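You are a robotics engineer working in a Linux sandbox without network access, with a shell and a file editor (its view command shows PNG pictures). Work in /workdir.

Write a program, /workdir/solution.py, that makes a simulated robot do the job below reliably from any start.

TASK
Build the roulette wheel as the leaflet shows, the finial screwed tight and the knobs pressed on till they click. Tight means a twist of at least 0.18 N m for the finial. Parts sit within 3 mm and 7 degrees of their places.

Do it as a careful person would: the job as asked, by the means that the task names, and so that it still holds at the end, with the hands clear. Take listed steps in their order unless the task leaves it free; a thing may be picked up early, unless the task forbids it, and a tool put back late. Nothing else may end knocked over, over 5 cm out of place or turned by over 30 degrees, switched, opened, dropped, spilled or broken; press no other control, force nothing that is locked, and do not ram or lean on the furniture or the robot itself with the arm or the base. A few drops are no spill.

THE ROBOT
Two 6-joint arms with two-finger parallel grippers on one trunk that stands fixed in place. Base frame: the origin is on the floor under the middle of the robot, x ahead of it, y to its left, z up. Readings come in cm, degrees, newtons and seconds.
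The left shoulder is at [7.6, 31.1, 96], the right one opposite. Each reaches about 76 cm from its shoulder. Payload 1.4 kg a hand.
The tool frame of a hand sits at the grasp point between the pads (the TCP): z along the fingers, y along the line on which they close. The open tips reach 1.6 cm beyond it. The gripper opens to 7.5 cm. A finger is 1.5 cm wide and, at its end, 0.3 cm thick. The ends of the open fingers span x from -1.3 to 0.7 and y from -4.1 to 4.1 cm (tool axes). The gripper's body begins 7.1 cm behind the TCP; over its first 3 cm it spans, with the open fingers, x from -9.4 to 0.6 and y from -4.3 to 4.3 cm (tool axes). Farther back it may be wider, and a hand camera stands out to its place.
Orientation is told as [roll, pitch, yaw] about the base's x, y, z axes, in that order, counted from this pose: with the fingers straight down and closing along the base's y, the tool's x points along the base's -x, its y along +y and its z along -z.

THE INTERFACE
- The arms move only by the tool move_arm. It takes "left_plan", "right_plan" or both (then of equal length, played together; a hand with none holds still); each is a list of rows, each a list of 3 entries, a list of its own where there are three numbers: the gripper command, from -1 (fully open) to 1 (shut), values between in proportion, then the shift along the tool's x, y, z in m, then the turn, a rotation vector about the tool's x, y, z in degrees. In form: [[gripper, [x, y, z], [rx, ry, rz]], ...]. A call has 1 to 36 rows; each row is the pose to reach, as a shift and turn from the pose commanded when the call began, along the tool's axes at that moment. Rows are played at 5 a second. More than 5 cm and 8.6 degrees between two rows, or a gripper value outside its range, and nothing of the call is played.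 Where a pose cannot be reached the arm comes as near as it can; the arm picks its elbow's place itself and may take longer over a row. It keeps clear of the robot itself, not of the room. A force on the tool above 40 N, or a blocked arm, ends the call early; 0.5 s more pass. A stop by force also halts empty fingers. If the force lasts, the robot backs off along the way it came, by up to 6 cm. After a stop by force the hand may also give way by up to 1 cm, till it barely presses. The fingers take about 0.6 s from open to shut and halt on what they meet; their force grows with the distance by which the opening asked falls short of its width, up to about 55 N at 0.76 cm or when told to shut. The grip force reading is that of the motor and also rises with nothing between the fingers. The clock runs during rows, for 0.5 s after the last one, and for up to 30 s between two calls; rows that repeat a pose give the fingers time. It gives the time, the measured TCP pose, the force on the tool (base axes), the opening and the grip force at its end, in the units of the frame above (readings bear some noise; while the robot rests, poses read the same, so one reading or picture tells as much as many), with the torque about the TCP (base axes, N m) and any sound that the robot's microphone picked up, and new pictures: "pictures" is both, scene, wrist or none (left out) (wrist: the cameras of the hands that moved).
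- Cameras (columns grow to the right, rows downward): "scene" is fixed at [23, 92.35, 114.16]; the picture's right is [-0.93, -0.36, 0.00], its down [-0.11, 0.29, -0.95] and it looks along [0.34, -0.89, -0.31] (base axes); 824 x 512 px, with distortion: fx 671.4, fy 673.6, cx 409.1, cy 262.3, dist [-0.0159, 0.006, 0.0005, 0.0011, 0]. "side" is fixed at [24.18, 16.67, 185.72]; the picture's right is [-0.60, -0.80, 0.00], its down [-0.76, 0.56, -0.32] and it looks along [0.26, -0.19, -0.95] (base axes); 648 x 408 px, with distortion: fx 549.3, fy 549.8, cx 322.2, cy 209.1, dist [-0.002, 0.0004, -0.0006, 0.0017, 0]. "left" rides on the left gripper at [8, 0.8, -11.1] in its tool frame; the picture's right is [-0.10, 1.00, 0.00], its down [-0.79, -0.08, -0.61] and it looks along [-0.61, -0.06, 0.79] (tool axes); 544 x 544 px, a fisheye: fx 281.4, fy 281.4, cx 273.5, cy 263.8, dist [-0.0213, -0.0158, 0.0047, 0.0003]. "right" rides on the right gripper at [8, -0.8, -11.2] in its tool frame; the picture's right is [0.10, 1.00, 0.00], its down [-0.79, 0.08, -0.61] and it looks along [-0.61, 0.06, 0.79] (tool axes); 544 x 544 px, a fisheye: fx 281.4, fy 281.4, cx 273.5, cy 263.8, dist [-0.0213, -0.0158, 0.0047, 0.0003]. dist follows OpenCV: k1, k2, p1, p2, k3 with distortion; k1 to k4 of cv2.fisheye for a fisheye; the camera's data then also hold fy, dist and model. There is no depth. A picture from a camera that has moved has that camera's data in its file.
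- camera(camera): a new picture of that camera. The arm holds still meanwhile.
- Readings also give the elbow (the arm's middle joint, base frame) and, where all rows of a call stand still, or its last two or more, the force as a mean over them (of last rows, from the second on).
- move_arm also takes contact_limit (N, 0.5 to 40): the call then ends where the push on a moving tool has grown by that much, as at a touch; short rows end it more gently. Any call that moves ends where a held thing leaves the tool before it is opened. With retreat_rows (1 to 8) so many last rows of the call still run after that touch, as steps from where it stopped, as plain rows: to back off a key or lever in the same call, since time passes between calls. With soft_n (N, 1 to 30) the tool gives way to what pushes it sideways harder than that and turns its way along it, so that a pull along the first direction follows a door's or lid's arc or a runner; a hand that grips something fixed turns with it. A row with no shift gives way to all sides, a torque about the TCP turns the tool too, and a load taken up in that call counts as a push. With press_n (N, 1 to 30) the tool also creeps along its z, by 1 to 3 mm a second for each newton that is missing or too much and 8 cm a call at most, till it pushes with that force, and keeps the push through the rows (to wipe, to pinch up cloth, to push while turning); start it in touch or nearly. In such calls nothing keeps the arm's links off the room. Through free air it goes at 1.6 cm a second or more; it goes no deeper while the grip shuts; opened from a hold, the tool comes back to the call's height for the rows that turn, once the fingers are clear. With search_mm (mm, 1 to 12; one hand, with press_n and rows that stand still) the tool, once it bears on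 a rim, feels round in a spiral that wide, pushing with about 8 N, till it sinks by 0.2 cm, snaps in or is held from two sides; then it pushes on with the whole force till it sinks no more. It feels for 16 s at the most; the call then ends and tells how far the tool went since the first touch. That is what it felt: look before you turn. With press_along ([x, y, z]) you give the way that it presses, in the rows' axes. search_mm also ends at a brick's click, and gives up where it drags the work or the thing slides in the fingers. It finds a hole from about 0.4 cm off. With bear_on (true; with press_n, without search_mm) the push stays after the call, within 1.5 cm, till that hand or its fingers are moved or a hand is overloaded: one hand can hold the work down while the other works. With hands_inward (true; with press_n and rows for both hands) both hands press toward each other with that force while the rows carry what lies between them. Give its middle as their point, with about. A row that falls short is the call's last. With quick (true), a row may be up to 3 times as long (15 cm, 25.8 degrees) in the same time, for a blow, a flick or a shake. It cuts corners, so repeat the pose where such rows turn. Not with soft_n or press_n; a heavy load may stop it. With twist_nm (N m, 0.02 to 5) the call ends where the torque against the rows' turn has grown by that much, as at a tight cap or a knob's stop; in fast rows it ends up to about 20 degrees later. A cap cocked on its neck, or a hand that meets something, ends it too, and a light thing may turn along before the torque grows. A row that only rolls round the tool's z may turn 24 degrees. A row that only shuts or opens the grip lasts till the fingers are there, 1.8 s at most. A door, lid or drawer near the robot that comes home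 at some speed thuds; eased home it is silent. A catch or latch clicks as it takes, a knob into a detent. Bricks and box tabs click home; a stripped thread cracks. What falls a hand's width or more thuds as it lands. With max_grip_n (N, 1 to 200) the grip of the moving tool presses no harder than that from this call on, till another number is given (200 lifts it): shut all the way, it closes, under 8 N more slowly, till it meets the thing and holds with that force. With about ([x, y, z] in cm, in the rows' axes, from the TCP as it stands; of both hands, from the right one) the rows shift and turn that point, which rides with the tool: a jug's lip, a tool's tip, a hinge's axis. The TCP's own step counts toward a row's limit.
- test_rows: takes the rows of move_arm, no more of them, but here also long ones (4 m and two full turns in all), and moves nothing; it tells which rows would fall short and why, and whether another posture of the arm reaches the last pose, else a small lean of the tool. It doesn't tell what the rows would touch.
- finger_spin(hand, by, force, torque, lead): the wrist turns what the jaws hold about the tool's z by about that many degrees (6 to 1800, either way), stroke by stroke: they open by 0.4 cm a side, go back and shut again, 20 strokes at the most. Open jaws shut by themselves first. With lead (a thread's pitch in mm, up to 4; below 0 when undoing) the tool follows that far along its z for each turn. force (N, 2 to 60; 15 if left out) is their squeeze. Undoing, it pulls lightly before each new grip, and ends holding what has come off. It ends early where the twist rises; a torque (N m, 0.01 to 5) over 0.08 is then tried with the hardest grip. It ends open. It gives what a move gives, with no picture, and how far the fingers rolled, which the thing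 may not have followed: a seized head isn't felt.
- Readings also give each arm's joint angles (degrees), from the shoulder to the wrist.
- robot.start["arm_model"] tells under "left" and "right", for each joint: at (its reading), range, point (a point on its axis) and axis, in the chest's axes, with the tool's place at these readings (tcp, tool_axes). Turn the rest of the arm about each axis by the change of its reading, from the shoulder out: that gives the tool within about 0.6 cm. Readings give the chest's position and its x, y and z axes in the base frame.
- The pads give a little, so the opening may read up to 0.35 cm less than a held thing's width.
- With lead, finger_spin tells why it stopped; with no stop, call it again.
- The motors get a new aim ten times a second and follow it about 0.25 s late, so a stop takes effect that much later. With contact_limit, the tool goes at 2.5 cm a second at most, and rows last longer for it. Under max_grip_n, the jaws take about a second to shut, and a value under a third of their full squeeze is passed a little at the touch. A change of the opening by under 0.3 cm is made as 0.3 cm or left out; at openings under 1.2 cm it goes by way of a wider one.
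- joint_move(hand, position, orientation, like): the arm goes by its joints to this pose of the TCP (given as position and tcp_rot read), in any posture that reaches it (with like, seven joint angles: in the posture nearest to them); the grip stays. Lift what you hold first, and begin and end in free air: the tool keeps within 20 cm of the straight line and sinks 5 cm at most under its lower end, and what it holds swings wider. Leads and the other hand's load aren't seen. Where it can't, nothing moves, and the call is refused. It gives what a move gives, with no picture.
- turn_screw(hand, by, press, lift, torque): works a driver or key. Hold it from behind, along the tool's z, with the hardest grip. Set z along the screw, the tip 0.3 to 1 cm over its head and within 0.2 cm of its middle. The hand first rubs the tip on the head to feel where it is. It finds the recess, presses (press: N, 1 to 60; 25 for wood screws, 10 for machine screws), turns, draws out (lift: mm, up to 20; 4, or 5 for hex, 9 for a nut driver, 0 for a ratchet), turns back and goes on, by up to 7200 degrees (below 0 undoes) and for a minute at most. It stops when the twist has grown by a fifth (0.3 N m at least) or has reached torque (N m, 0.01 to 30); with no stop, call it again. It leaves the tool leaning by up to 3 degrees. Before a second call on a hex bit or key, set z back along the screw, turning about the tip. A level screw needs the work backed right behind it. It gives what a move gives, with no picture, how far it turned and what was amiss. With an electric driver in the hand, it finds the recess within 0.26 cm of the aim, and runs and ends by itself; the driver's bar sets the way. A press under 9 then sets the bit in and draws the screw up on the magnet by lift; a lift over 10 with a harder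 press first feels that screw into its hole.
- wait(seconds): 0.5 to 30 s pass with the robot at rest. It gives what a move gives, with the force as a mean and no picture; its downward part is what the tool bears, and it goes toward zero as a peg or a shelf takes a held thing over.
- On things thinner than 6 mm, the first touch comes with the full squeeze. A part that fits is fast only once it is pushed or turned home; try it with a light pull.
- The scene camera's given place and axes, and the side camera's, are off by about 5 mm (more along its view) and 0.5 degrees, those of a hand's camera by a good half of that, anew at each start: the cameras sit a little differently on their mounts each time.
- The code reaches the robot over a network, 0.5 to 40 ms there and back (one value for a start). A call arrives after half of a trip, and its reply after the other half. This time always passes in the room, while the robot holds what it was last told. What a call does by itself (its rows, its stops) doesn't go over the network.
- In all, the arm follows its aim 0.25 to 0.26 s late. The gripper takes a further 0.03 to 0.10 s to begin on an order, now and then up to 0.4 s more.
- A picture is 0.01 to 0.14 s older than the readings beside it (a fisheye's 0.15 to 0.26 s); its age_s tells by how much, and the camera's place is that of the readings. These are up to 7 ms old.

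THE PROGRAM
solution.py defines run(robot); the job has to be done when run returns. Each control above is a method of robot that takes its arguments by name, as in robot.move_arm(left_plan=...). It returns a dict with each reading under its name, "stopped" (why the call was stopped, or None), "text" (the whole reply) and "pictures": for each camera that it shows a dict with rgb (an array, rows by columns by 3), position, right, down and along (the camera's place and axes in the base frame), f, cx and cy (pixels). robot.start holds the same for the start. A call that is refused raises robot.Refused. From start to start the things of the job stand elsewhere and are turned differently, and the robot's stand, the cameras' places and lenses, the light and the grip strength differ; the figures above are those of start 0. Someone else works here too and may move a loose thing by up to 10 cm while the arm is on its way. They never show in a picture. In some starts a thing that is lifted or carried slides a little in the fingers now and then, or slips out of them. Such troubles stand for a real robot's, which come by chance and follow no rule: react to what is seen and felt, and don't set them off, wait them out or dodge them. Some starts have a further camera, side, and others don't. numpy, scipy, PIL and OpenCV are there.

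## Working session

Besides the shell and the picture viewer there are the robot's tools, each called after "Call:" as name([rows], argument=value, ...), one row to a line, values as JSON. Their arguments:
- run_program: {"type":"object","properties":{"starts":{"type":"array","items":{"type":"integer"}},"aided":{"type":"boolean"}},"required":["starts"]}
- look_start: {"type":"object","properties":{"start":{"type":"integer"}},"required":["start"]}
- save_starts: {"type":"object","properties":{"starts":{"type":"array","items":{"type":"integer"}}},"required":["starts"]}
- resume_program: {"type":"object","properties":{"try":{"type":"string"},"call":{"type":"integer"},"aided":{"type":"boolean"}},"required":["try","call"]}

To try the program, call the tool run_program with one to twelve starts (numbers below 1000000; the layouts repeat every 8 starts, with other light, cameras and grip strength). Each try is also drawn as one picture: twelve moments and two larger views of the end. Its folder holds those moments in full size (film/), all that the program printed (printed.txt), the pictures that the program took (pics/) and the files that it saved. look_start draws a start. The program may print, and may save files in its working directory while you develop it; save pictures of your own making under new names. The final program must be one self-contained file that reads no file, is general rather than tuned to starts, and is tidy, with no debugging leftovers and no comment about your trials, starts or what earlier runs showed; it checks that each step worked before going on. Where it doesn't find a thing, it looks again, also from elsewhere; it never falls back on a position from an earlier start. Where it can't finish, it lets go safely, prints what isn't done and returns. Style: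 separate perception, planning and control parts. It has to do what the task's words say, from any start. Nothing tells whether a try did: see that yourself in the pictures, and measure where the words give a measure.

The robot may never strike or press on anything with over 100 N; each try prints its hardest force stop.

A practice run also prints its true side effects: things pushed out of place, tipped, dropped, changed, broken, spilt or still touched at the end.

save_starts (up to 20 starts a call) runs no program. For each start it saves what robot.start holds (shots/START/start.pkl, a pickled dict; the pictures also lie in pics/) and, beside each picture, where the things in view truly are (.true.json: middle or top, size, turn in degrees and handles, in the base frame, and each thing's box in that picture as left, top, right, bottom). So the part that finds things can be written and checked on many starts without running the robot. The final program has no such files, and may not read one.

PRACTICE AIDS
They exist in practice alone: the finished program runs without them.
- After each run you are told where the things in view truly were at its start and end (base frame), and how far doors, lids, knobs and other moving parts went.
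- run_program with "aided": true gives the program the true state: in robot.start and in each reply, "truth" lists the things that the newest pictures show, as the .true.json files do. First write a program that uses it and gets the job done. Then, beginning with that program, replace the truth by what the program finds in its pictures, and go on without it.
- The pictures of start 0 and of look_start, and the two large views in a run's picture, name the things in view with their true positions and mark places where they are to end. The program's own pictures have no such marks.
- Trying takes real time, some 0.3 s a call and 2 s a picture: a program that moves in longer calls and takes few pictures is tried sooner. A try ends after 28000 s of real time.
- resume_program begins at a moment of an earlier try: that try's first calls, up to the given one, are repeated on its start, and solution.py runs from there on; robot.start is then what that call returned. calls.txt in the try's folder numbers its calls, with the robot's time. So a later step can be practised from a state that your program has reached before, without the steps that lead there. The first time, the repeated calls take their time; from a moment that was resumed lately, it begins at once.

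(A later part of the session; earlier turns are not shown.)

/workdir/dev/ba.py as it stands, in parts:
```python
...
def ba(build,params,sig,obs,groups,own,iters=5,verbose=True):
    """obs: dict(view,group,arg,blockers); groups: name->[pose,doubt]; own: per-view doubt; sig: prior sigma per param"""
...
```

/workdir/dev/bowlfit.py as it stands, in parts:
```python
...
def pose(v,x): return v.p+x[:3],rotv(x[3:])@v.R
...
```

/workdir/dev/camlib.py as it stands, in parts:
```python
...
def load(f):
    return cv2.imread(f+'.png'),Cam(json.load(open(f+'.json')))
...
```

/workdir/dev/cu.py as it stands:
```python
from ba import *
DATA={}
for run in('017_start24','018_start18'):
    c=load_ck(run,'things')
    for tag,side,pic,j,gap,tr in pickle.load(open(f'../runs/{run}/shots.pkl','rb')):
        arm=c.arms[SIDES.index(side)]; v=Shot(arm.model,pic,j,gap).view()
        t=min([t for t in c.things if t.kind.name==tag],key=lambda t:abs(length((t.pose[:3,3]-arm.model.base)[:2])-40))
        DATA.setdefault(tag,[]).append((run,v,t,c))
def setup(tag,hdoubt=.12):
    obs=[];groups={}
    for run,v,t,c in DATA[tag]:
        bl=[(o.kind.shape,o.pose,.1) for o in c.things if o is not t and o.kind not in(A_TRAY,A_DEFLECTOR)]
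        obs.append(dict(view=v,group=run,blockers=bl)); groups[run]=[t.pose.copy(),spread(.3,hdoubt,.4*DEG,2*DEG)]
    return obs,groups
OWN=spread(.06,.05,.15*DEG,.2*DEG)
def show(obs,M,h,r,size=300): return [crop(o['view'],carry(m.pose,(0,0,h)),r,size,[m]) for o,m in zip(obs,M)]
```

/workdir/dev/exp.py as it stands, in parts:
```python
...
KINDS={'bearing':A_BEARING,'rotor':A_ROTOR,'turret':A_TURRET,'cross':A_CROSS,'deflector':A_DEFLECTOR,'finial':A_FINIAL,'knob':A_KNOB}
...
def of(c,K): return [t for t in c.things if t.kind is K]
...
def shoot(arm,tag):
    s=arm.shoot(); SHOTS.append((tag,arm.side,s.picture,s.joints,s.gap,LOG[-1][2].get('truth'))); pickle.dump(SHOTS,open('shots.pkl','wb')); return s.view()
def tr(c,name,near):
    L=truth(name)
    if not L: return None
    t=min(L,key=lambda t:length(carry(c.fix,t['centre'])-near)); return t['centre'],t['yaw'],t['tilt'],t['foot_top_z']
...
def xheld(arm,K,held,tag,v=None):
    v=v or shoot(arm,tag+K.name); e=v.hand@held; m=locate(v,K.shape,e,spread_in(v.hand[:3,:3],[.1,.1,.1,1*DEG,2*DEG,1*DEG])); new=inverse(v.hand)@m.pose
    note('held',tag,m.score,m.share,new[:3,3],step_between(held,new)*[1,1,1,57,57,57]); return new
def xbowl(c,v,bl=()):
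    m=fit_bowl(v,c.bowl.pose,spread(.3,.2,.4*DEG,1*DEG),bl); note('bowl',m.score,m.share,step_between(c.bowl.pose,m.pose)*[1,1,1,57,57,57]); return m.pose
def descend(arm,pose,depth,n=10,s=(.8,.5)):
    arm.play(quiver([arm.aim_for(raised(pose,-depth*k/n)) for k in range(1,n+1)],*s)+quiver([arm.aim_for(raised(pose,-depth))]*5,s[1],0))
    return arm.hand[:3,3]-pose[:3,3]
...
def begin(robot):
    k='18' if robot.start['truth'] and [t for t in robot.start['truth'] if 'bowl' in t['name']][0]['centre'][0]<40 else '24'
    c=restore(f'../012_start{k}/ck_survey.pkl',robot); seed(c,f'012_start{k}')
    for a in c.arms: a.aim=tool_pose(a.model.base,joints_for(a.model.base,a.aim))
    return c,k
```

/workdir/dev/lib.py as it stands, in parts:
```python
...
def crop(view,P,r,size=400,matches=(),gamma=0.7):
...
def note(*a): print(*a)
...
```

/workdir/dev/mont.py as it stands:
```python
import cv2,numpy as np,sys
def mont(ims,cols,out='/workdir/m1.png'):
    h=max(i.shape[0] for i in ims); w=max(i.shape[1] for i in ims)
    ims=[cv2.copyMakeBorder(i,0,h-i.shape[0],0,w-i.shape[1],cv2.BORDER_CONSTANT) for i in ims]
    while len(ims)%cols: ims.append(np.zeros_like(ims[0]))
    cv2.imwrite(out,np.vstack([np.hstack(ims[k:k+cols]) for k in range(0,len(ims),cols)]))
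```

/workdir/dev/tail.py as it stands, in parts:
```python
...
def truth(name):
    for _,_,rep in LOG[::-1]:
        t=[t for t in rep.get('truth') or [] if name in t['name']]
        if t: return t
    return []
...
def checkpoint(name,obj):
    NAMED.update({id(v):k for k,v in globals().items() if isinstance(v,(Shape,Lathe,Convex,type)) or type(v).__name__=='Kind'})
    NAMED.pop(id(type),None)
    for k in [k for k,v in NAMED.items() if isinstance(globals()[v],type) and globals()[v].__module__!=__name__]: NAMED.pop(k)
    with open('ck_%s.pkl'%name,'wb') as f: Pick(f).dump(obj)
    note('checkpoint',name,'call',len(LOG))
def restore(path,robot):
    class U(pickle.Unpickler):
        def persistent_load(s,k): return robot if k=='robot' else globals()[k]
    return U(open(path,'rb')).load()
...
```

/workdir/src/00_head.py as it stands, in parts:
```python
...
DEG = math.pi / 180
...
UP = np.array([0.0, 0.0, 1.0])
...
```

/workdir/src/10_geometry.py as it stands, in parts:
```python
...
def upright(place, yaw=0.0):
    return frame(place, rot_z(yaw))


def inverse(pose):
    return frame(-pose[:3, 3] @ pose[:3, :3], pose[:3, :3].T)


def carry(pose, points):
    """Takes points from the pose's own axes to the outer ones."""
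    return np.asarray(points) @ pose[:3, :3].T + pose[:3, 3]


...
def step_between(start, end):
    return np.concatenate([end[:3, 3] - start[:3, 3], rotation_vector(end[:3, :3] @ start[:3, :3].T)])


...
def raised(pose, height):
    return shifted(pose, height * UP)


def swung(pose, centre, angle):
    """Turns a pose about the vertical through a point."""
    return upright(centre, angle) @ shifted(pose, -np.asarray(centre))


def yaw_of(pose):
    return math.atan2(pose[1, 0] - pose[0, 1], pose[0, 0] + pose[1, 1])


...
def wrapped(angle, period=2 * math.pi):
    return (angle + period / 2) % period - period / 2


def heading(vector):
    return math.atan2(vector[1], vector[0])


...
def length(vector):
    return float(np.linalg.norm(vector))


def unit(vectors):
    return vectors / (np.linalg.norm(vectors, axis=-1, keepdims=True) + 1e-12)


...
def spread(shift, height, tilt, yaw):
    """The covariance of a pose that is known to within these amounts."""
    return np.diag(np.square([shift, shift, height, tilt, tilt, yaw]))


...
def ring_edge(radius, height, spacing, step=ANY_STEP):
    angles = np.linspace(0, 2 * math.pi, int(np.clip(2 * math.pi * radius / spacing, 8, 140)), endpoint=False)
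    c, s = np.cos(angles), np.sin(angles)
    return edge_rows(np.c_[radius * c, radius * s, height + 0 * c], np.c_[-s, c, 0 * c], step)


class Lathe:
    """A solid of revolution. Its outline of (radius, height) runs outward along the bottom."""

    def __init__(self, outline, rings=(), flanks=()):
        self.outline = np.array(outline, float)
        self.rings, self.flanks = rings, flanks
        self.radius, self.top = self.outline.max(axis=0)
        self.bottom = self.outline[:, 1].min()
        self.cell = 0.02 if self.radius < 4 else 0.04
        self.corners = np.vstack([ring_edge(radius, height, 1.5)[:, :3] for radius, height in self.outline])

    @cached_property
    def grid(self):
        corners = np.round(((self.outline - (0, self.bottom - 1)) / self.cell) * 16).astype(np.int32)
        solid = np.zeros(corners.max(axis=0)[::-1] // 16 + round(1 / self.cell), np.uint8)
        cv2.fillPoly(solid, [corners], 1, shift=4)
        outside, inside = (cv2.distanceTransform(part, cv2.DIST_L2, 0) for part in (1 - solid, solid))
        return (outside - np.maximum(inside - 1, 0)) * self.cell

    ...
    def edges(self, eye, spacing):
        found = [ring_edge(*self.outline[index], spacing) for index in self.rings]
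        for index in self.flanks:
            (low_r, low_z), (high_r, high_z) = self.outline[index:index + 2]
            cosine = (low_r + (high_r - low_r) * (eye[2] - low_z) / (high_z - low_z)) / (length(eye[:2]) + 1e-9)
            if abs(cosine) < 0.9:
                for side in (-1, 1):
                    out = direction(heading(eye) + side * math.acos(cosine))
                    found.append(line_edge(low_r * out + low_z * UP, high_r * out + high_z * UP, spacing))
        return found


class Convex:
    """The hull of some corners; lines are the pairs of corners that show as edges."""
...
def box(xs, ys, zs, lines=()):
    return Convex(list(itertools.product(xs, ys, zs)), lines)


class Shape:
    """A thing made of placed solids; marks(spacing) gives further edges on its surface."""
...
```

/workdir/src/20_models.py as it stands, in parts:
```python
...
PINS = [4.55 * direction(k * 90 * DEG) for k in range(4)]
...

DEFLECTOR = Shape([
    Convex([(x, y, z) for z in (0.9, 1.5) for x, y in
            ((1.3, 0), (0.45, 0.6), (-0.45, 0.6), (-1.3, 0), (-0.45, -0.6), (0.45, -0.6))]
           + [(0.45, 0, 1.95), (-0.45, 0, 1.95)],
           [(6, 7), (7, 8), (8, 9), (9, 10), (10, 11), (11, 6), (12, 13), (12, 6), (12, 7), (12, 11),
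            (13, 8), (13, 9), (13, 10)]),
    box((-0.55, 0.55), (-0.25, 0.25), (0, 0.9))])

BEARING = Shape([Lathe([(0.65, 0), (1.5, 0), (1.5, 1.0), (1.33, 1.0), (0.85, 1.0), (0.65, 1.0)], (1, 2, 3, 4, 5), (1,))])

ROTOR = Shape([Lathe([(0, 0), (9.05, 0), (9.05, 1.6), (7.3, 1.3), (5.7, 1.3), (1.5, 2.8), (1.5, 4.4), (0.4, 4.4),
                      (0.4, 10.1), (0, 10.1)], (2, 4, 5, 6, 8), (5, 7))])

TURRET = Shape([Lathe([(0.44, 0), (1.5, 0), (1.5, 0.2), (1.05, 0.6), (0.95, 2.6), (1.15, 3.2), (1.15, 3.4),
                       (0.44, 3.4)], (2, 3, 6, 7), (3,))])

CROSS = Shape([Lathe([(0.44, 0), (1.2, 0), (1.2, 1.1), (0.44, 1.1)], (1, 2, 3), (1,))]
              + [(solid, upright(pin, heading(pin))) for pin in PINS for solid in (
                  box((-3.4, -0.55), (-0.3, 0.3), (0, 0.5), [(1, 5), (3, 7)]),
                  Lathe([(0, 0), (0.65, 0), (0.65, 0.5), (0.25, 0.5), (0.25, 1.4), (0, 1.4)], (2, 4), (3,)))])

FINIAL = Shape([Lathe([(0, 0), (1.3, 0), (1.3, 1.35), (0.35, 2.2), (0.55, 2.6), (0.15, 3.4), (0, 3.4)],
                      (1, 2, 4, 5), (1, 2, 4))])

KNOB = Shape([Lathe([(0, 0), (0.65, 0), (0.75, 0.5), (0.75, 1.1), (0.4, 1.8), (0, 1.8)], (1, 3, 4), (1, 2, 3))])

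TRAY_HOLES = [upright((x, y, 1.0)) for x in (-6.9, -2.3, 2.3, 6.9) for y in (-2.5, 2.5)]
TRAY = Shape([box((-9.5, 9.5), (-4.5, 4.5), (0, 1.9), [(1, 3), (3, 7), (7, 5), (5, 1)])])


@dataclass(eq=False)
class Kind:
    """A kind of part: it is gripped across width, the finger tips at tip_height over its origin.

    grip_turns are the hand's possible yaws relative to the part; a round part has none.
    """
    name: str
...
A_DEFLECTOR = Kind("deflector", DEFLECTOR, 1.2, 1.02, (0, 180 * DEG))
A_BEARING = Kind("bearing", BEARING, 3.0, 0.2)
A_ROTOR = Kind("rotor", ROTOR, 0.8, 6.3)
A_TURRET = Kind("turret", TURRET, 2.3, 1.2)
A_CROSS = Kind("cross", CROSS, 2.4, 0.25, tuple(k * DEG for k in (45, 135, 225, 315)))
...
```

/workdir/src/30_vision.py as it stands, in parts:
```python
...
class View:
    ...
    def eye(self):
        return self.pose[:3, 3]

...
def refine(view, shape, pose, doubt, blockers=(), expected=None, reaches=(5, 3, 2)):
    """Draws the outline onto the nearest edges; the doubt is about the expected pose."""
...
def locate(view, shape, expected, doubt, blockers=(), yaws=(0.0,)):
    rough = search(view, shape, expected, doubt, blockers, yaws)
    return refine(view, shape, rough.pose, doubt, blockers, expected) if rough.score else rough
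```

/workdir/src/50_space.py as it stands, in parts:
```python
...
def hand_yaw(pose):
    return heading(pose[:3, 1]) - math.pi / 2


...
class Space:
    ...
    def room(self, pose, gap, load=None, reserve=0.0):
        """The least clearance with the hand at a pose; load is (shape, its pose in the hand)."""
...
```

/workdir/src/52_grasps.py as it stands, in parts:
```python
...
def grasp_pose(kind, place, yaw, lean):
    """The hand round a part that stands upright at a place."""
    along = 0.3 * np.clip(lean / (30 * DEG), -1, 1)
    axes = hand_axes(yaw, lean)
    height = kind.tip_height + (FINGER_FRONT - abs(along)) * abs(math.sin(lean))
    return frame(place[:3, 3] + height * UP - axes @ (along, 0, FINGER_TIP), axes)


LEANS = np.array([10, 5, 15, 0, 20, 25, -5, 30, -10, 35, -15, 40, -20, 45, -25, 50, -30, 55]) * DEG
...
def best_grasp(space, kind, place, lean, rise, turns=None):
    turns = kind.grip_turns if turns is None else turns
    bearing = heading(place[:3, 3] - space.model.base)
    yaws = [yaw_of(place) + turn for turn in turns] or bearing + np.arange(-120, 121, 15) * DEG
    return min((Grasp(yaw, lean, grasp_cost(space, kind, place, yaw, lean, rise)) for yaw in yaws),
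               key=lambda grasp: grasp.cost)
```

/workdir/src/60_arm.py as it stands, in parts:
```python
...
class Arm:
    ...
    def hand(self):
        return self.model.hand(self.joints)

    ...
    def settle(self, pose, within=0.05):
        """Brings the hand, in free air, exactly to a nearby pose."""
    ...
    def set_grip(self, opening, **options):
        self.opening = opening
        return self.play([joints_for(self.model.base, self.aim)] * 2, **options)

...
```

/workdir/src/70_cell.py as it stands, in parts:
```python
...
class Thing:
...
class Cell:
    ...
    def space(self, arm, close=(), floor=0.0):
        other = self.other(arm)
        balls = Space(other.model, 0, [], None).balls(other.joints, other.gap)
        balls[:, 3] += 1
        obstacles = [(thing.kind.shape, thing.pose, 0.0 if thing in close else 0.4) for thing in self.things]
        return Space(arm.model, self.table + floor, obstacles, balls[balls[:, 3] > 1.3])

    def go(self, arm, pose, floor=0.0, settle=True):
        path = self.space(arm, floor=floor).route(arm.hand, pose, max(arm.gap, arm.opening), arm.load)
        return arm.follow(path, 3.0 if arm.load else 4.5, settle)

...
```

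View /workdir/m1.png

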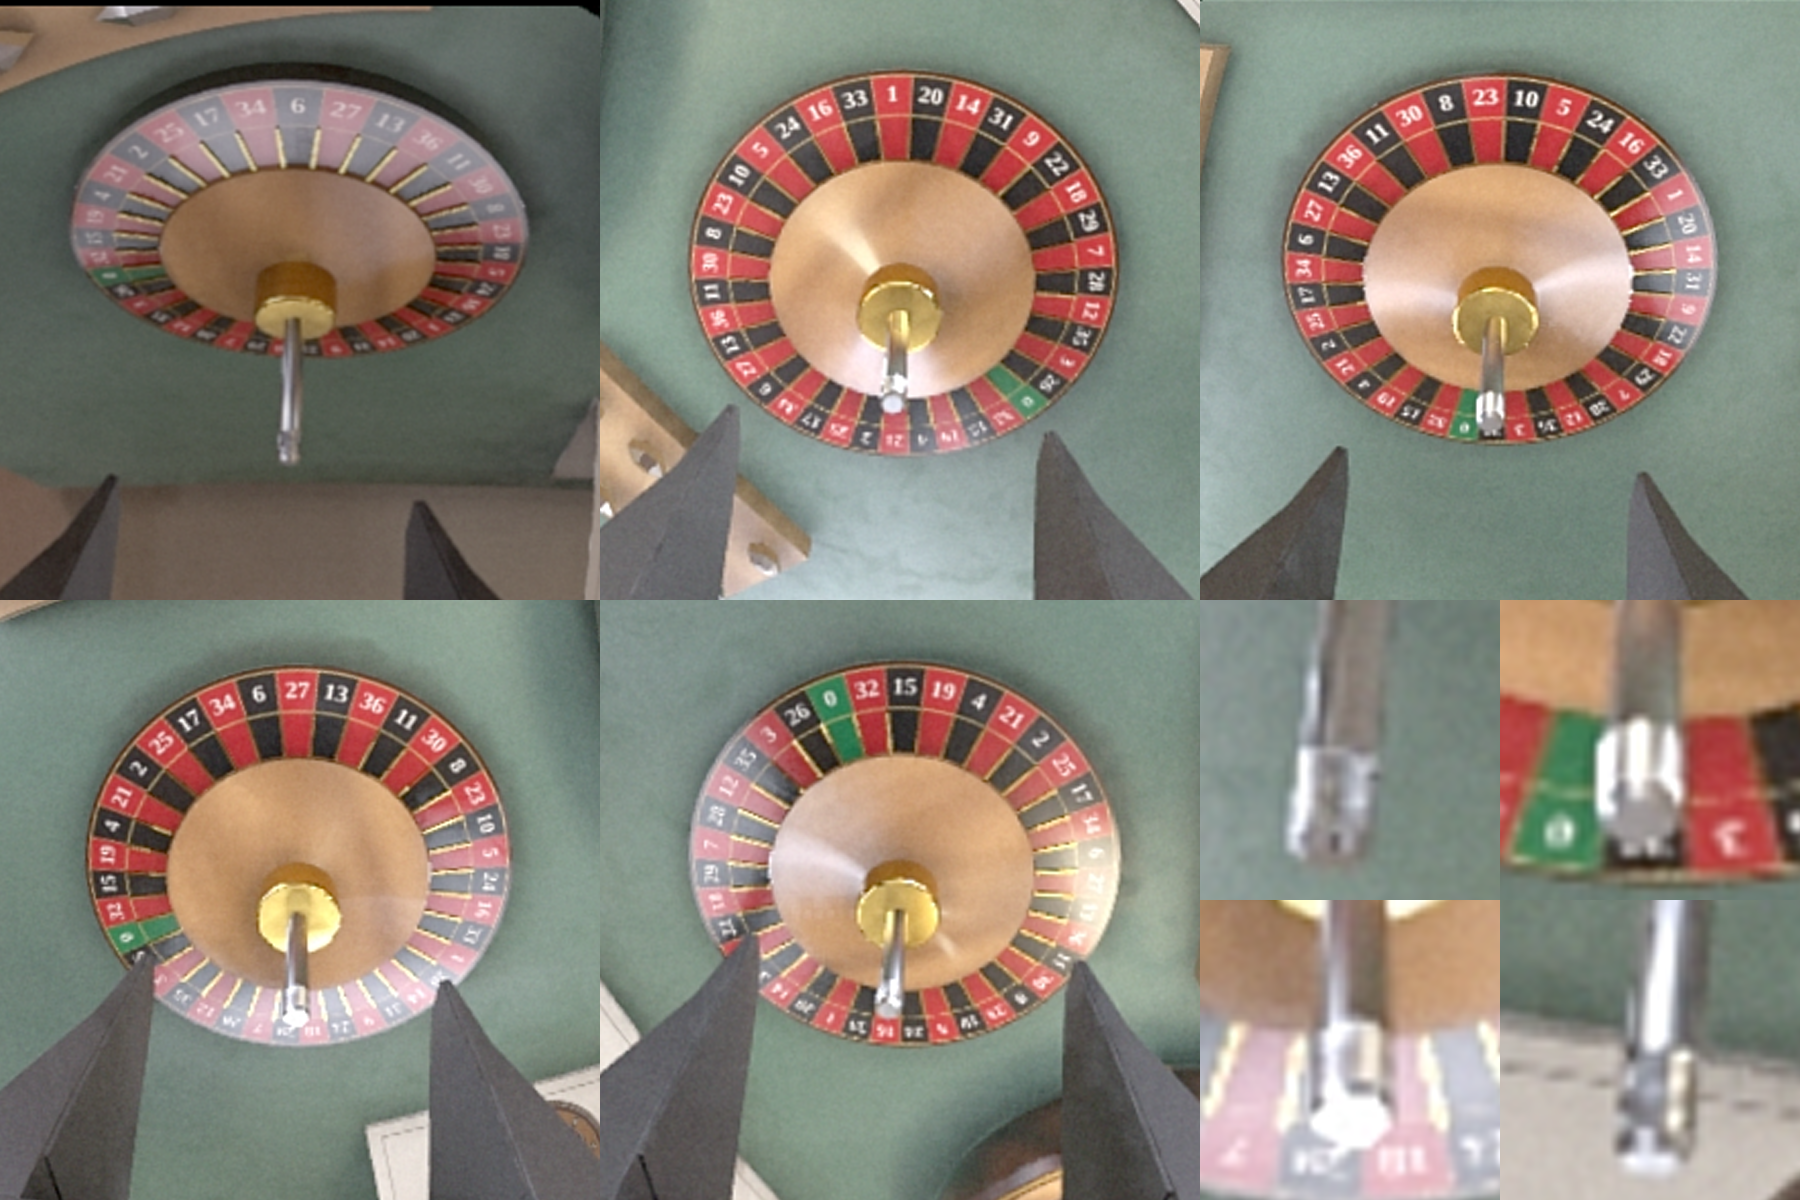

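```bash
cd /workdir/dev; cat > fit_rotor.py <<'E'
from cu import *
def rotor(P,a):
    return Shape([Lathe([(0,P['z0']),(P['R'],P['z0']),(P['R'],P['z1']),(P['rc'],P['zc']),(P['rh'],P['zh0']),(P['rh'],P['zh']),(P['rs'],P['zh']),(P['rs'],P['zt']),(P['rt'],P['zt']),(P['rt'],P['zt2']),(P['ru'],P['h']),(0,P['h'])],(1,2,4,5,10),(4,6,8))],
       lambda s:[ring_edge(P['rc'],P['zc']+.01,s,(-1,0,-1))])
for z1 in (.9,1.3):
  P=dict(z0=0,R=9.0,z1=z1,rc=5.5,zc=z1,rh=1.5,zh0=2.8,zh=4.4,rs=.35,zt=9.1,rt=.4,zt2=9.9,ru=.3,h=10.1)
  for it in range(3):
    obs,g=setup('rotor',.3)
    P,M=ba(rotor,P,{'*':.2,'z0':0,'h':.05,'zt':0,'zt2':0},obs,g,OWN*4,4); print([x[0][:3,3] for x in g.values()])
ims=[crop(o['view'],carry(m.pose,(0,0,3)),11,600,[m]) for o,m in list(zip(obs,M))[::2]]
ims.append(np.vstack([np.hstack([crop(o['view'],carry(m.pose,(0,0,9.3)),1.5,300,[m]) for o,m in list(zip(obs,M))[k:k+2]]) for k in(3,6)]))
mont(ims,3,'/workdir/m2.png')
E
python fit_rotor.py
```

```text
score [0.81 0.82 0.88 0.83 0.86 0.85 0.83 0.82 0.82]
z0=0.000, R=9.082, z1=0.540, rc=5.518, zc=0.698, rh=1.534, zh0=2.544?, zh=4.185, rs=0.350, zt=9.100, rt=0.369, zt2=9.900, ru=0.323, h=9.944?
[array([ 66.66, -23.94,  74.74]), array([ 41.46, -60.98,  75.19])]
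score [0.82 0.82 0.88 0.83 0.86 0.84 0.82 0.82 0.84]
z0=0.000, R=9.071, z1=0.442, rc=5.498, zc=0.636, rh=1.543, zh0=2.451?, zh=4.135, rs=0.349, zt=9.100, rt=0.357, zt2=9.900, ru=0.340, h=9.861?
[array([ 66.62, -23.96,  74.85]), array([ 41.44, -60.97,  75.32])]
score [0.81 0.82 0.88 0.83 0.86 0.85 0.82 0.81 0.82]
z0=0.000, R=9.081?, z1=0.382, rc=5.502, zc=0.591, rh=1.550, zh0=2.384?, zh=4.099, rs=0.354, zt=9.100, rt=0.359, zt2=9.900, ru=0.357, h=9.809?
[array([ 66.62, -23.95,  74.89]), array([ 41.45, -60.97,  75.34])]
score [0.8  0.85 0.92 0.86 0.9  0.85 0.89 0.82 0.88]
z0=0.000, R=9.034?, z1=1.191, rc=5.479, zc=1.403, rh=1.516, zh0=2.496, zh=4.293, rs=0.349, zt=9.100, rt=0.388, zt2=9.900, ru=0.289, h=10.038?
[array([ 66.5 , -23.93,  74.15]), array([ 41.4 , -60.96,  74.63])]
score [0.81 0.87 0.93 0.88 0.9  0.9  0.89 0.84 0.89]
z0=0.000, R=9.056?, z1=1.151, rc=5.485, zc=1.373, rh=1.533, zh0=2.434, zh=4.217, rs=0.349, zt=9.100, rt=0.393, zt2=9.900, ru=0.279, h=9.976?
[array([ 66.52, -23.94,  74.18]), array([ 41.43, -60.97,  74.63])]
score [0.81 0.87 0.93 0.89 0.9  0.89 0.89 0.85 0.89]
z0=0.000, R=9.050?, z1=1.145, rc=5.482, zc=1.367, rh=1.536, zh0=2.432, zh=4.199, rs=0.348, zt=9.100, rt=0.393, zt2=9.900, ru=0.278, h=9.960?
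[array([ 66.51, -23.94,  74.2 ]), array([ 41.43, -60.96,  74.65])]
```

View /workdir/m2.png

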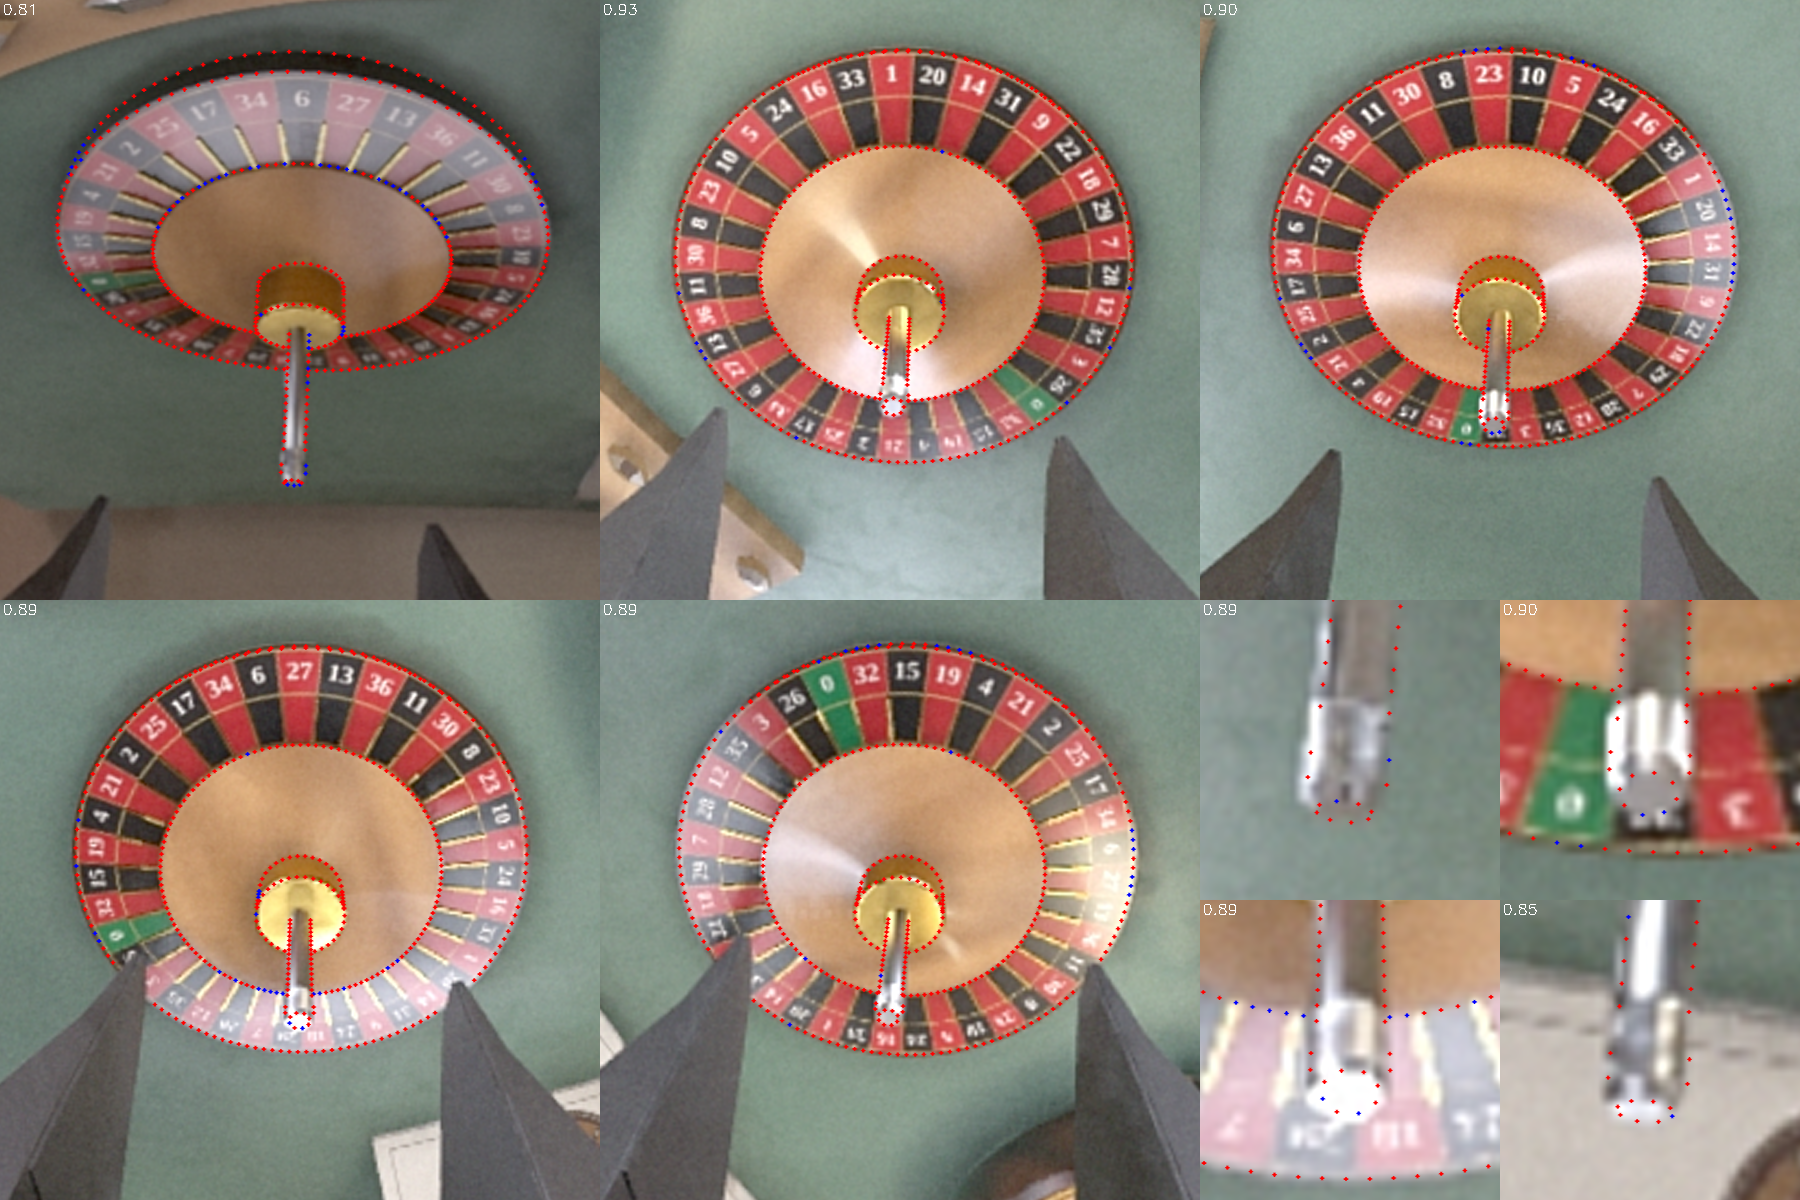

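```bash
cd /workdir; python - <<'E'
import re
s=open('src/20_models.py').read()
a=s.index('DEFLECTOR = Shape(['); b=s.index('@dataclass(eq=False)\nclass Kind')
new='''DEFLECTOR = Shape([
    Convex([(x, y, z) for z in (0.89, 1.57) for x, y in
            ((1.3, 0), (0.45, 0.6), (-0.45, 0.6), (-1.3, 0), (-0.45, -0.6), (0.45, -0.6))]
           + [(0.4, 0, 1.95), (-0.4, 0, 1.95)],
           [(6, 7), (7, 8), (8, 9), (9, 10), (10, 11), (11, 6), (12, 13), (12, 6), (12, 7), (12, 11),
            (13, 8), (13, 9), (13, 10)]),
    box((-0.55, 0.55), (-0.25, 0.25), (0, 0.9))])

BEARING = Shape([Lathe([(0.64, 0), (1.6, 0), (1.6, 1.0), (0.64, 1.0)], rings=(1, 2, 3), flanks=(1,))],
                lambda spacing: [ring_edge(1.35, 1.01, spacing, (0, 0, 1)), ring_edge(0.94, 1.01, spacing, (0, 0, -1))])

ROTOR = Shape([Lathe([(0, 0), (9.05, 0), (9.05, 1.22), (5.48, 1.44), (1.53, 2.5), (1.53, 4.28), (0.35, 4.28),
                      (0.35, 9.1), (0.39, 9.1), (0.39, 9.9), (0.28, 10.04), (0, 10.04)],
                     rings=(2, 4, 5, 10), flanks=(4, 6, 8))],
              lambda spacing: [ring_edge(5.48, 1.45, spacing, (-1, 0, -1))])

TURRET = Shape([Lathe([(0.42, 0), (1.6, 0), (1.6, 0.35), (1.18, 0.66), (0.96, 2.8), (1.2, 3.0), (1.2, 3.4), (0.42, 3.4)],
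                      rings=(1, 2, 3, 6, 7), flanks=(3, 5))])

CROSS = Shape([Lathe([(0.51, 0), (1.2, 0), (1.2, 1.17), (0.51, 1.17)], rings=(1, 2, 3), flanks=(1,))]
              + [(solid, upright(pin, heading(pin))) for pin in PINS for solid in (
                  box((-3.4, -0.55), (-0.265, 0.265), (0.03, 0.49), [(1, 5), (3, 7), (0, 4), (2, 6)]),
                  Lathe([(0, 0), (0.565, 0), (0.565, 0.5), (0.21, 0.5), (0.21, 1.33), (0, 1.33)],
                        rings=(1, 2, 4), flanks=(3,)))])

FINIAL = Shape([Lathe([(0, 0), (1.3, 0), (1.3, 1.36), (0.3, 2.15), (0.57, 2.76), (0.18, 3.4), (0, 3.4)],
                      rings=(1, 2, 5), flanks=(1, 2, 4), limbs=(4,))])

KNOB = Shape([Lathe([(0, 0), (0.745, 0), (0.75, 1.11), (0.665, 1.5), (0.36, 1.8), (0, 1.8)],
                    rings=(1,), flanks=(1, 2, 3), limbs=(2, 3, 4))])

TRAY_HOLES = [upright((x, y, 1.0)) for x in (-6.9, -2.3, 2.3, 6.9) for y in (-2.5, 2.5)]
TRAY = Shape([box((-8.8, 8.8), (-4.2, 4.2), (0, 1.59), [(1, 3), (3, 7), (7, 5), (5, 1), (0, 2), (2, 6), (6, 4), (4, 0)])])


'''
s=s[:a]+new+s[b:]
s=s.replace('BEARING, 3.0, 0.2','BEARING, 3.2, 0.2').replace('ROTOR, 0.8, 6.3','ROTOR, 0.7, 6.3').replace('TURRET, 2.3, 1.2','TURRET, 2.4, 1.2')
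open('src/20_models.py','w').write(s)
s=open('src/10_geometry.py').read()
s=s.replace('''    """A solid of revolution. Its outline of (radius, height) runs outward along the bottom."""

    def __init__(self, outline, rings=(), flanks=()):
        self.outline = np.array(outline, float)
        self.rings, self.flanks = rings, flanks
''','''    """A solid of revolution. Its outline of (radius, height) runs outward along the bottom.

    rings are the corners of the outline that show as edges, limbs those that show only against
    the background, and flanks the stretches that do so.
    """

    def __init__(self, outline, rings=(), flanks=(), limbs=()):
        self.outline = np.array(outline, float)
        self.rings, self.flanks, self.limbs = rings, flanks, limbs
''')
s=s.replace('''        for index in self.flanks:
            (low_r''','''        for index in self.limbs:
            rows = ring_edge(*self.outline[index], spacing)
            out = unit(rows[:, :2]) @ eye[:2] - self.outline[index, 0]
            facing = [rise * out > run * (eye[2] - rows[:, 2])
                      for run, rise in np.diff(self.outline[index - 1:index + 2], axis=0)]
            found.append(rows[facing[0] != facing[1]])
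        for index in self.flanks:
            (low_r''')
open('src/10_geometry.py','w').write(s)
E
cd dev; python - <<'E'
from cu import *
for tag in('bearing','turret','finial','knob','cross','rotor','deflector'):
    obs,g=setup(tag,.4); K=KINDS[tag]
    P,M=ba(lambda P,a:K.shape,{},{'*':0},obs,g,OWN,3,False) if 0 else (None,None)
    for run in g:
        out=[]
        for o in obs:
            if o['group']!=run: continue
            m=locate(o['view'],K.shape,g[run][0],spread(.5,.6,.4*DEG,2*DEG),o['blockers'])
            m=refine(o['view'],K.shape,m.pose,spread(.5,.6,.4*DEG,2*DEG),o['blockers'],reaches=(3,2))
            out.append(np.r_[m.pose[:3,3],m.score,np.sqrt(np.linalg.eigvalsh(np.linalg.inv(m.information+np.linalg.inv(spread(9,9,.4*DEG,2*DEG)))[:3,:3]))[[0,2]]])
        out=np.array(out); print(tag,run,'mean',out.mean(0),'sd',out[:,:3].std(0))
E
```

```text
bearing 017_start24 mean [49.61 27.24 73.83  0.91  0.01  0.11] sd [0.13 0.41 0.16]
turret 017_start24 mean [43.03 27.37 73.94  0.94  0.01  0.07] sd [0.11 0.17 0.13]
turret 018_start18 mean [28.96 -8.25 74.35  0.93  0.01  0.1 ] sd [0.   0.05 0.08]
finial 017_start24 mean [47.16 33.1  73.96  0.91  0.01  0.12] sd [0.02 0.11 0.08]
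knob 017_start24 mean [55.58 34.98 73.84  0.94  0.01  0.21] sd [0.07 0.11 0.14]
knob 018_start18 mean [42.11  7.39 74.65  0.96  0.01  0.2 ] sd [0.13 0.05 0.02]
cross 017_start24 mean [65.26 26.08 73.96  0.88  0.    0.04] sd [0.09 0.09 0.09]
cross 018_start18 mean [44.38 -7.86 74.47  0.86  0.    0.04] sd [0.07 0.1  0.06]
rotor 017_start24 mean [ 66.59 -23.98  74.09   0.88   0.01   0.02] sd [0.13 0.04 0.04]
rotor 018_start18 mean [ 41.42 -60.96  74.59   0.91   0.01   0.02] sd [0.09 0.11 0.05]
deflector 017_start24 mean [ 48.22 -29.38  74.96   0.92   0.01   0.4 ] sd [0.11 0.29 0.26]
deflector 018_start18 mean [ 24.42 -66.35  75.82   0.92   0.01   0.29] sd [0.17 0.19 0.19]
```

```bash
cd /workdir/dev; cat > exp2.py <<'E'
def xplan(c,arm,t,target,close,rise=2):
    sp=c.space(arm,close=[t]+close); sp.obstacles=[o for o in sp.obstacles if o[1] is not t.pose]; best=(np.inf,)
    for lean in LEANS:
        a=best_grasp(sp,t.kind,t.pose,lean,2)
        if a.cost==np.inf: continue
        b=best_grasp(sp,t.kind,target,lean,rise,())
        if a.cost+b.cost<best[0]: best=(a.cost+b.cost,a,b)
    note('plan',t.kind.name,best[0],[(round(g.yaw/DEG),round(g.lean/DEG)) for g in best[1:]]); return best[1:]
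def fuse(v,shape,pose,doubt,bl=(),tag=''):
    m=locate(v,shape,pose,doubt,bl); D=np.linalg.inv(np.linalg.inv(doubt)+m.information)
    note('see',tag,m.score,m.share,step_between(pose,m.pose)*[1,1,1,57,57,57],np.sqrt(np.diag(D))[:3]); return m.pose,D
DRIFT=spread(.03,.03,.1*DEG,.1*DEG)
def pick2(c,arm,t,g):
    K=t.kind; arm.opening=K.opening; top=K.shape.corners[:,2].max()-K.tip_height; yaw=g.yaw; D=spread(.6,.4,.4*DEG,3*DEG)
    for i,h in enumerate((min(top,2)+3,min(top,2)+.5)):
        P=raised(grasp_pose(K,t.pose,yaw,g.lean),h)
        while c.space(arm).room(P,K.opening)==-np.inf: P=raised(P,-.5); note('lower')
        if i==0: c.go(arm,P)
        else: arm.settle(P)
        p,D=fuse(shoot(arm,'pre'+K.name),K.shape,t.pose,D+DRIFT,tag=K.name)
        if K.grip_turns: yaw+=wrapped(yaw_of(p)-yaw_of(t.pose))
        t.pose=upright(p[:3,3],yaw_of(p))
    arm.settle(grasp_pose(K,t.pose,yaw,g.lean)); p,D=fuse(shoot(arm,'at'+K.name),K.shape,t.pose,D+DRIFT,tag='at'); t.pose=upright(p[:3,3],yaw_of(p))
    arm.set_grip(0); held=inverse(arm.hand)@t.pose
    note('closed',arm.gap,arm.reply[arm.side+'_grasp_force'],arm.force)
    held=xheld(arm,K,held,'closed'); c.things.remove(t); P=raised(arm.hand,2); lag=arm.lag.copy()
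    arm.settle(P); note('dlag',(arm.lag-lag)/DEG); held=xheld(arm,K,held,'lifted'); arm.load=(K.shape,held); note('force',arm.force,tr(c,K.name,arm.hand[:3,3]))
    return held
def over(held,place,yaw):
    """hand pose with the held part upright at place, hand yaw as given"""
    H=upright(place)@inverse(held); return swung(H,place,wrapped(yaw-hand_yaw(H)))
def push(arm,H,depth,tag,K,n=10,s=(.8,.5)):
    d=descend(arm,H,depth,n,s); T=truth(K.name); note(tag,depth,d,arm.force,arm.gap,[(t['centre'],t['yaw'],t['tilt'],t['foot_top_z']) for t in T if length(np.array(t['centre'][:2])-H[:2,3])<8],[l for l in arm.reply['text'].split('\n') if 'sound' in l or 'heard' in l]); return d
E
cat exp.py exp2.py - <<'E' | ./build.sh
def main(robot):
    c,k=begin(robot); arm=c.arms[1]
    t=of(c,A_BEARING)[0]; a,b=xplan(c,arm,t,raised(c.bowl.pose,1.1),[c.bowl],4)
    held=pick2(c,arm,t,a)
    H=over(held,c.bowl.pose[:3,3]+6.5*UP,b.yaw); c.go(arm,H)
    for h in(4.8,4.7):
        v=shoot(arm,'hover'); held=xheld(arm,A_BEARING,held,'hover',v); c.bowl.pose=B=xbowl(c,v,[(BEARING,v.hand@held,.05)]); c.bowl.pose=upright(B[:3,3],yaw_of(B))
        H=over(held,B[:3,3]+h*UP,b.yaw); arm.settle(H)
    for d in(1.5,3,4,5): push(arm,H,d,'bearing',A_BEARING); shoot(arm,'in')
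    arm.settle(raised(arm.hand,.02)); arm.set_grip(4.6); arm.load=None; arm.settle(raised(H,1)); v=shoot(arm,'after'); note(tr(c,'bearing',H[:3,3]))
    checkpoint('bearing',c)
    t=of(c,A_ROTOR)[0]; a,b=xplan(c,arm,t,raised(c.bowl.pose,2),[c.bowl],4)
    held=pick2(c,arm,t,a)
    H=over(held,c.bowl.pose[:3,3]+7*UP,b.yaw); c.go(arm,H)
    for h in(4.8,4.7):
        v=shoot(arm,'hover'); held=xheld(arm,A_ROTOR,held,'hover',v); c.bowl.pose=B=xbowl(c,v,[(ROTOR,v.hand@held,.05)]); c.bowl.pose=upright(B[:3,3],yaw_of(B))
        H=over(held,B[:3,3]+h*UP,b.yaw); arm.settle(H)
    checkpoint('rotor_hover',(c,H,held))
    for d in(1,2,3,4): push(arm,H,d,'rotor',A_ROTOR); shoot(arm,'in')
    arm.set_grip(2.6); arm.load=None; arm.settle(raised(H,3)); v=shoot(arm,'after'); note(tr(c,'rotor',H[:3,3]))
    checkpoint('rotor',c)
E
```

```text
(no output)
```

Call:
resume_program(try="012_start18", call=48, aided=true)

```text
start 18: the program ran to its end; ended at 298 s after 77 calls; force stops 0; side effects: none; picture: runs/019_start18/film.png
truly, at the start (base frame, cm): roulette bowl middle [34.1, -30.6, 76.8], turned -91.0 degrees; ball bearing middle [17.6, -7.4, 74.5], turned -86.0 degrees; roulette rotor middle [42.3, -59.8, 79.0], turned -89.0 degrees; turret middle [28.1, -7.8, 75.7], turned -94.0 degrees; handle cross middle [43.6, -6.9, 74.7], turned -18.0 degrees; ball deflector middle [22.8, -51.2, 76.0], turned -100.0 degrees; ball deflector middle [22.0, -55.7, 76.0], turned -100.0 degrees; ball deflector middle [21.2, -60.3, 76.0], turned -100.0 degrees; ball deflector middle [20.4, -64.8, 76.0], turned -100.0 degrees; ball deflector middle [27.7, -52.1, 76.0], turned -100.0 degrees; ball deflector middle [26.9, -56.6, 76.0], turned -100.0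 degrees; ball deflector middle [26.1, -61.1, 76.0], turned -100.0 degrees; ball deflector middle [25.3, -65.7, 76.0], turned -100.0 degrees; finial middle [18.2, 0.9, 75.7], turned -86.0 degrees; handle knob middle [26.8, -12.2, 74.9], turned -75.0 degrees; handle knob middle [40.9, 8.2, 74.9], turned -94.0 degrees
truly, at the end (base frame, cm): roulette bowl middle [34.1, -30.6, 76.8], turned -91.0 degrees; ball bearing middle [34.2, -30.6, 75.5], turned -91.0 degrees; roulette rotor middle [34.2, -30.6, 81.0], turned -50.0 degrees; turret middle [28.1, -7.8, 75.7], turned -94.0 degrees; handle cross middle [43.6, -6.9, 74.7], turned -18.0 degrees; ball deflector middle [22.8, -51.2, 76.0], turned -100.0 degrees; ball deflector middle [22.0, -55.7, 76.0], turned -100.0 degrees; ball deflector middle [21.2, -60.3, 76.0], turned -100.0 degrees; ball deflector middle [20.4, -64.8, 76.0], turned -100.0 degrees; ball deflector middle [27.7, -52.1, 76.0], turned -100.0 degrees; ball deflector middle [26.9, -56.6, 76.0], turned -100.0 degrees; ball deflector middle [26.1, -61.1, 76.0], turned -100.0 degrees; ball deflector middle [25.3, -65.7, 76.0], turned -100.0 degrees; finial middle [18.2, 0.9, 75.7], turned -86.0 degrees; handle knob middle [26.8, -12.2, 74.9], turned -75.0 degrees; handle knob middle [40.9, 8.2, 74.9], turned -94.0 degrees
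```

```bash
cd /workdir; cat runs/019*/notes.txt
```

```text
[0 1s] plan bearing 4.50 [(1, -5), (-3, -5)]
[2 3s] see bearing 0.00 0.00 [0. 0. 0. 0. 0. 0.] [0.6 0.6 0.4]
[6 6s] see bearing 0.00 0.00 [0. 0. 0. 0. 0. 0.] [0.6 0.6 0.4]
[10 9s] see at 0.00 0.00 [0. 0. 0. 0. 0. 0.] [0.6 0.6 0.4]
[11 10s] closed 2.87 53.80 [-0.53 -0.69  1.73]
[12 10s] held closed 0.00 0.00 [ 0.03 -0.13  1.97] [ 0.  0. -0. -0.  0.  0.]
[15 14s] dlag [ 0.01 -0.43 -0.33  0.67  0.27 -0.07]
[16 15s] held lifted 0.00 0.00 [ 0.03 -0.13  1.97] [-0.  0.  0.  0.  0.  0.]
[16 15s] force [ 0.3  1.7 -1.1] ([17.6, -7.4, 76.5], -87.0, 0, [75.9, 77.0])
[18 19s] held hover 0.91 0.85 [-0.01 -0.01  1.83] [-0.04  0.13 -0.14 -0.26 -0.07 -0.02]
[18 19s] bowl 0.93 0.75 [-0.06 -0.08  0.07 -0.17  0.28 -0.14]
[22 25s] held hover 0.91 0.85 [0.03 0.   1.79] [ 0.04  0.01 -0.05 -0.36  0.32 -0.03]
[22 25s] bowl 0.93 0.66 [ 0.   -0.   -0.   -0.2   0.42 -0.06]
[26 31s] bearing 1.50 [ 0.13  0.02 -1.3 ] [ 0.8  0.4 -0.1] 2.87 [([34.1, -30.6, 78.0], -90.0, 1, [77.5, 78.6])] []
[28 33s] bearing 3 [ 0.14  0.02 -2.91] [-0.6  0.8 -1.1] 2.87 [([34.1, -30.6, 76.4], -91.0, 1, [75.9, 77.0])] []
[30 36s] bearing 4 [ 0.16  0.   -3.84] [-0.1  0.2  0.6] 2.87 [([34.1, -30.6, 75.5], -90.0, 1, [75.0, 76.0])] []
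[32 39s] bearing 5 [ 0.3  -0.02 -3.92] [ 0.7 -0.6  8. ] 2.87 [([34.2, -30.6, 75.5], -91.0, 1, [75.0, 76.0])] []
[41 49s] ([34.2, -30.6, 75.5], -91.0, 0, [75.0, 76.0])
[41 49s] checkpoint bearing call 41
[41 50s] plan rotor 0.00 [(-41, 10), (-3, 10)]
[43 52s] see rotor 0.90 0.98 [-0.11 -0.11  0.4  -0.92  0.23  0.01] [0.01 0.01 0.02]
[45 54s] see rotor 0.86 0.97 [ 0.06  0.06  0.   -0.39  0.22  1.13] [0.01 0.01 0.01]
[49 57s] see at 0.87 0.93 [ 0.02 -0.02  0.   -0.42  0.2  -0.03] [0.01 0.01 0.01]
[50 57s] closed 0.70 53.60 [ 2.4  -1.76  0.31]
[51 58s] held closed 0.88 0.84 [ 1.1  -0.12  8.09] [-0.03 -0.19  0.    0.79 -0.13 -0.14]
[54 63s] dlag [-0.   -1.33 -1.05  0.17  0.11  0.01]
[55 64s] held lifted 0.89 0.83 [ 1.07 -0.    8.06] [-0.03  0.12 -0.03 -0.84 -0.43  0.14]
[55 64s] force [-0.7  0.2 -4.3] ([42.1, -59.9, 81.1], -88.0, 1, [75.8, 86.4])
[57 67s] held hover 0.94 0.83 [ 1.05 -0.01  8.04] [-0.02 -0.   -0.01  0.29 -0.45 -0.04]
[57 68s] bowl 0.88 0.54 [ 0.06 -0.02 -0.04 -0.34  0.26  0.  ]
[61 72s] held hover 0.94 0.83 [ 1.06 -0.    8.05] [ 0.01  0.01  0.01 -0.03  0.23  0.01]
[61 73s] bowl 0.88 0.66 [ 0.05  0.02 -0.01 -0.18  0.17 -0.05]
[64 76s] checkpoint rotor_hover call 64
[65 78s] rotor 1 [ 0.03  0.03 -0.83] [ 1.  -0.3 -3.7] 0.70 [([34.1, -30.7, 82.9], -50.0, 0, [77.8, 88.0])] []
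[67 80s] rotor 2 [ 0.1   0.06 -1.84] [ 1.5 -0.7 -3.4] 0.70 [([34.2, -30.6, 81.9], -50.0, 0, [76.7, 87.0])] []
[69 82s] rotor 3 [ 0.1  -0.   -2.64] [-0.2  0.1 -1.5] 0.70 [([34.2, -30.6, 81.1], -50.0, 0, [75.9, 86.2])] []
[71 85s] rotor 4 [ 0.15  0.03 -2.68] [-0.9 -0.6  6.2] 0.70 [([34.2, -30.6, 81.1], -50.0, 0, [75.9, 86.2])] []
[77 90s] ([34.2, -30.6, 81.0], -50.0, 0, [76.0, 86.1])
[77 90s] checkpoint rotor call 77
```

```bash
cd /workdir/dev; python - <<'E'
from lib import *
S=pickle.load(open('../runs/019_start18/shots.pkl','rb')); print([s[0] for s in S])
mont([S[k][2]['rgb'][:,:,::-1] for k in(0,2,6,11,17,19)],3)
E
cat exp.py exp2.py - <<'E' | ./build.sh
def xrotor(c,v,bl):
    r=c.rotor; m=locate(v,ROTOR,r.pose,spread(.3,.2,.4*DEG,1*DEG),bl); note('rotor',m.score,m.share,step_between(r.pose,m.pose)*[1,1,1,57,57,57]); r.pose=upright(m.pose[:3,3]); return m.pose
def main(robot):
    c=restore('../019_start18/ck_rotor.pkl',robot); arm=c.arms[1]
    c.rotor=Thing(A_ROTOR,raised(c.bowl.pose,2.0)); c.things.append(c.rotor)
    for K,z,ds in((A_TURRET,4.28,(1,2.5,5,7)),(A_CROSS,7.68,(.8,1.5,2.5,3.6))):
        t=of(c,K)[0]; sp=c.things.remove(c.rotor); a,b=xplan(c,arm,t,raised(c.rotor.pose,z),[c.bowl],10.5-z); c.things.append(c.rotor)
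        held=pick2(c,arm,t,a)
        H=over(held,c.rotor.pose[:3,3]+12*UP,b.yaw); c.go(arm,H)
        for h in(10.4,10.3):
            v=shoot(arm,'hover'); held=xheld(arm,K,held,'hover',v); B=xrotor(c,v,[(K.shape,v.hand@held,.05)])
            H=over(held,B[:3,3]+h*UP,b.yaw); arm.settle(H)
        checkpoint(K.name+'_hover',(c,H,held))
        for d in ds: push(arm,H,d,K.name,K); shoot(arm,'in')
        arm.settle(raised(arm.hand,.02)); arm.set_grip(K.opening); arm.load=None; arm.settle(raised(H,2)); v=shoot(arm,'after'); note(tr(c,K.name,H[:3,3]),tr(c,'rotor',H[:3,3]))
        t.pose=raised(c.rotor.pose,z); c.things.append(t)
        checkpoint(K.name,c)
E
```

```text
['prebearing', 'prebearing', 'atbearing', 'closedbearing', 'liftedbearing', 'hover', 'hover', 'in', 'in', 'in', 'in', 'after', 'prerotor', 'prerotor', 'atrotor', 'closedrotor', 'liftedrotor', 'hover', 'hover', 'in', 'in', 'in', 'in', 'after']
```

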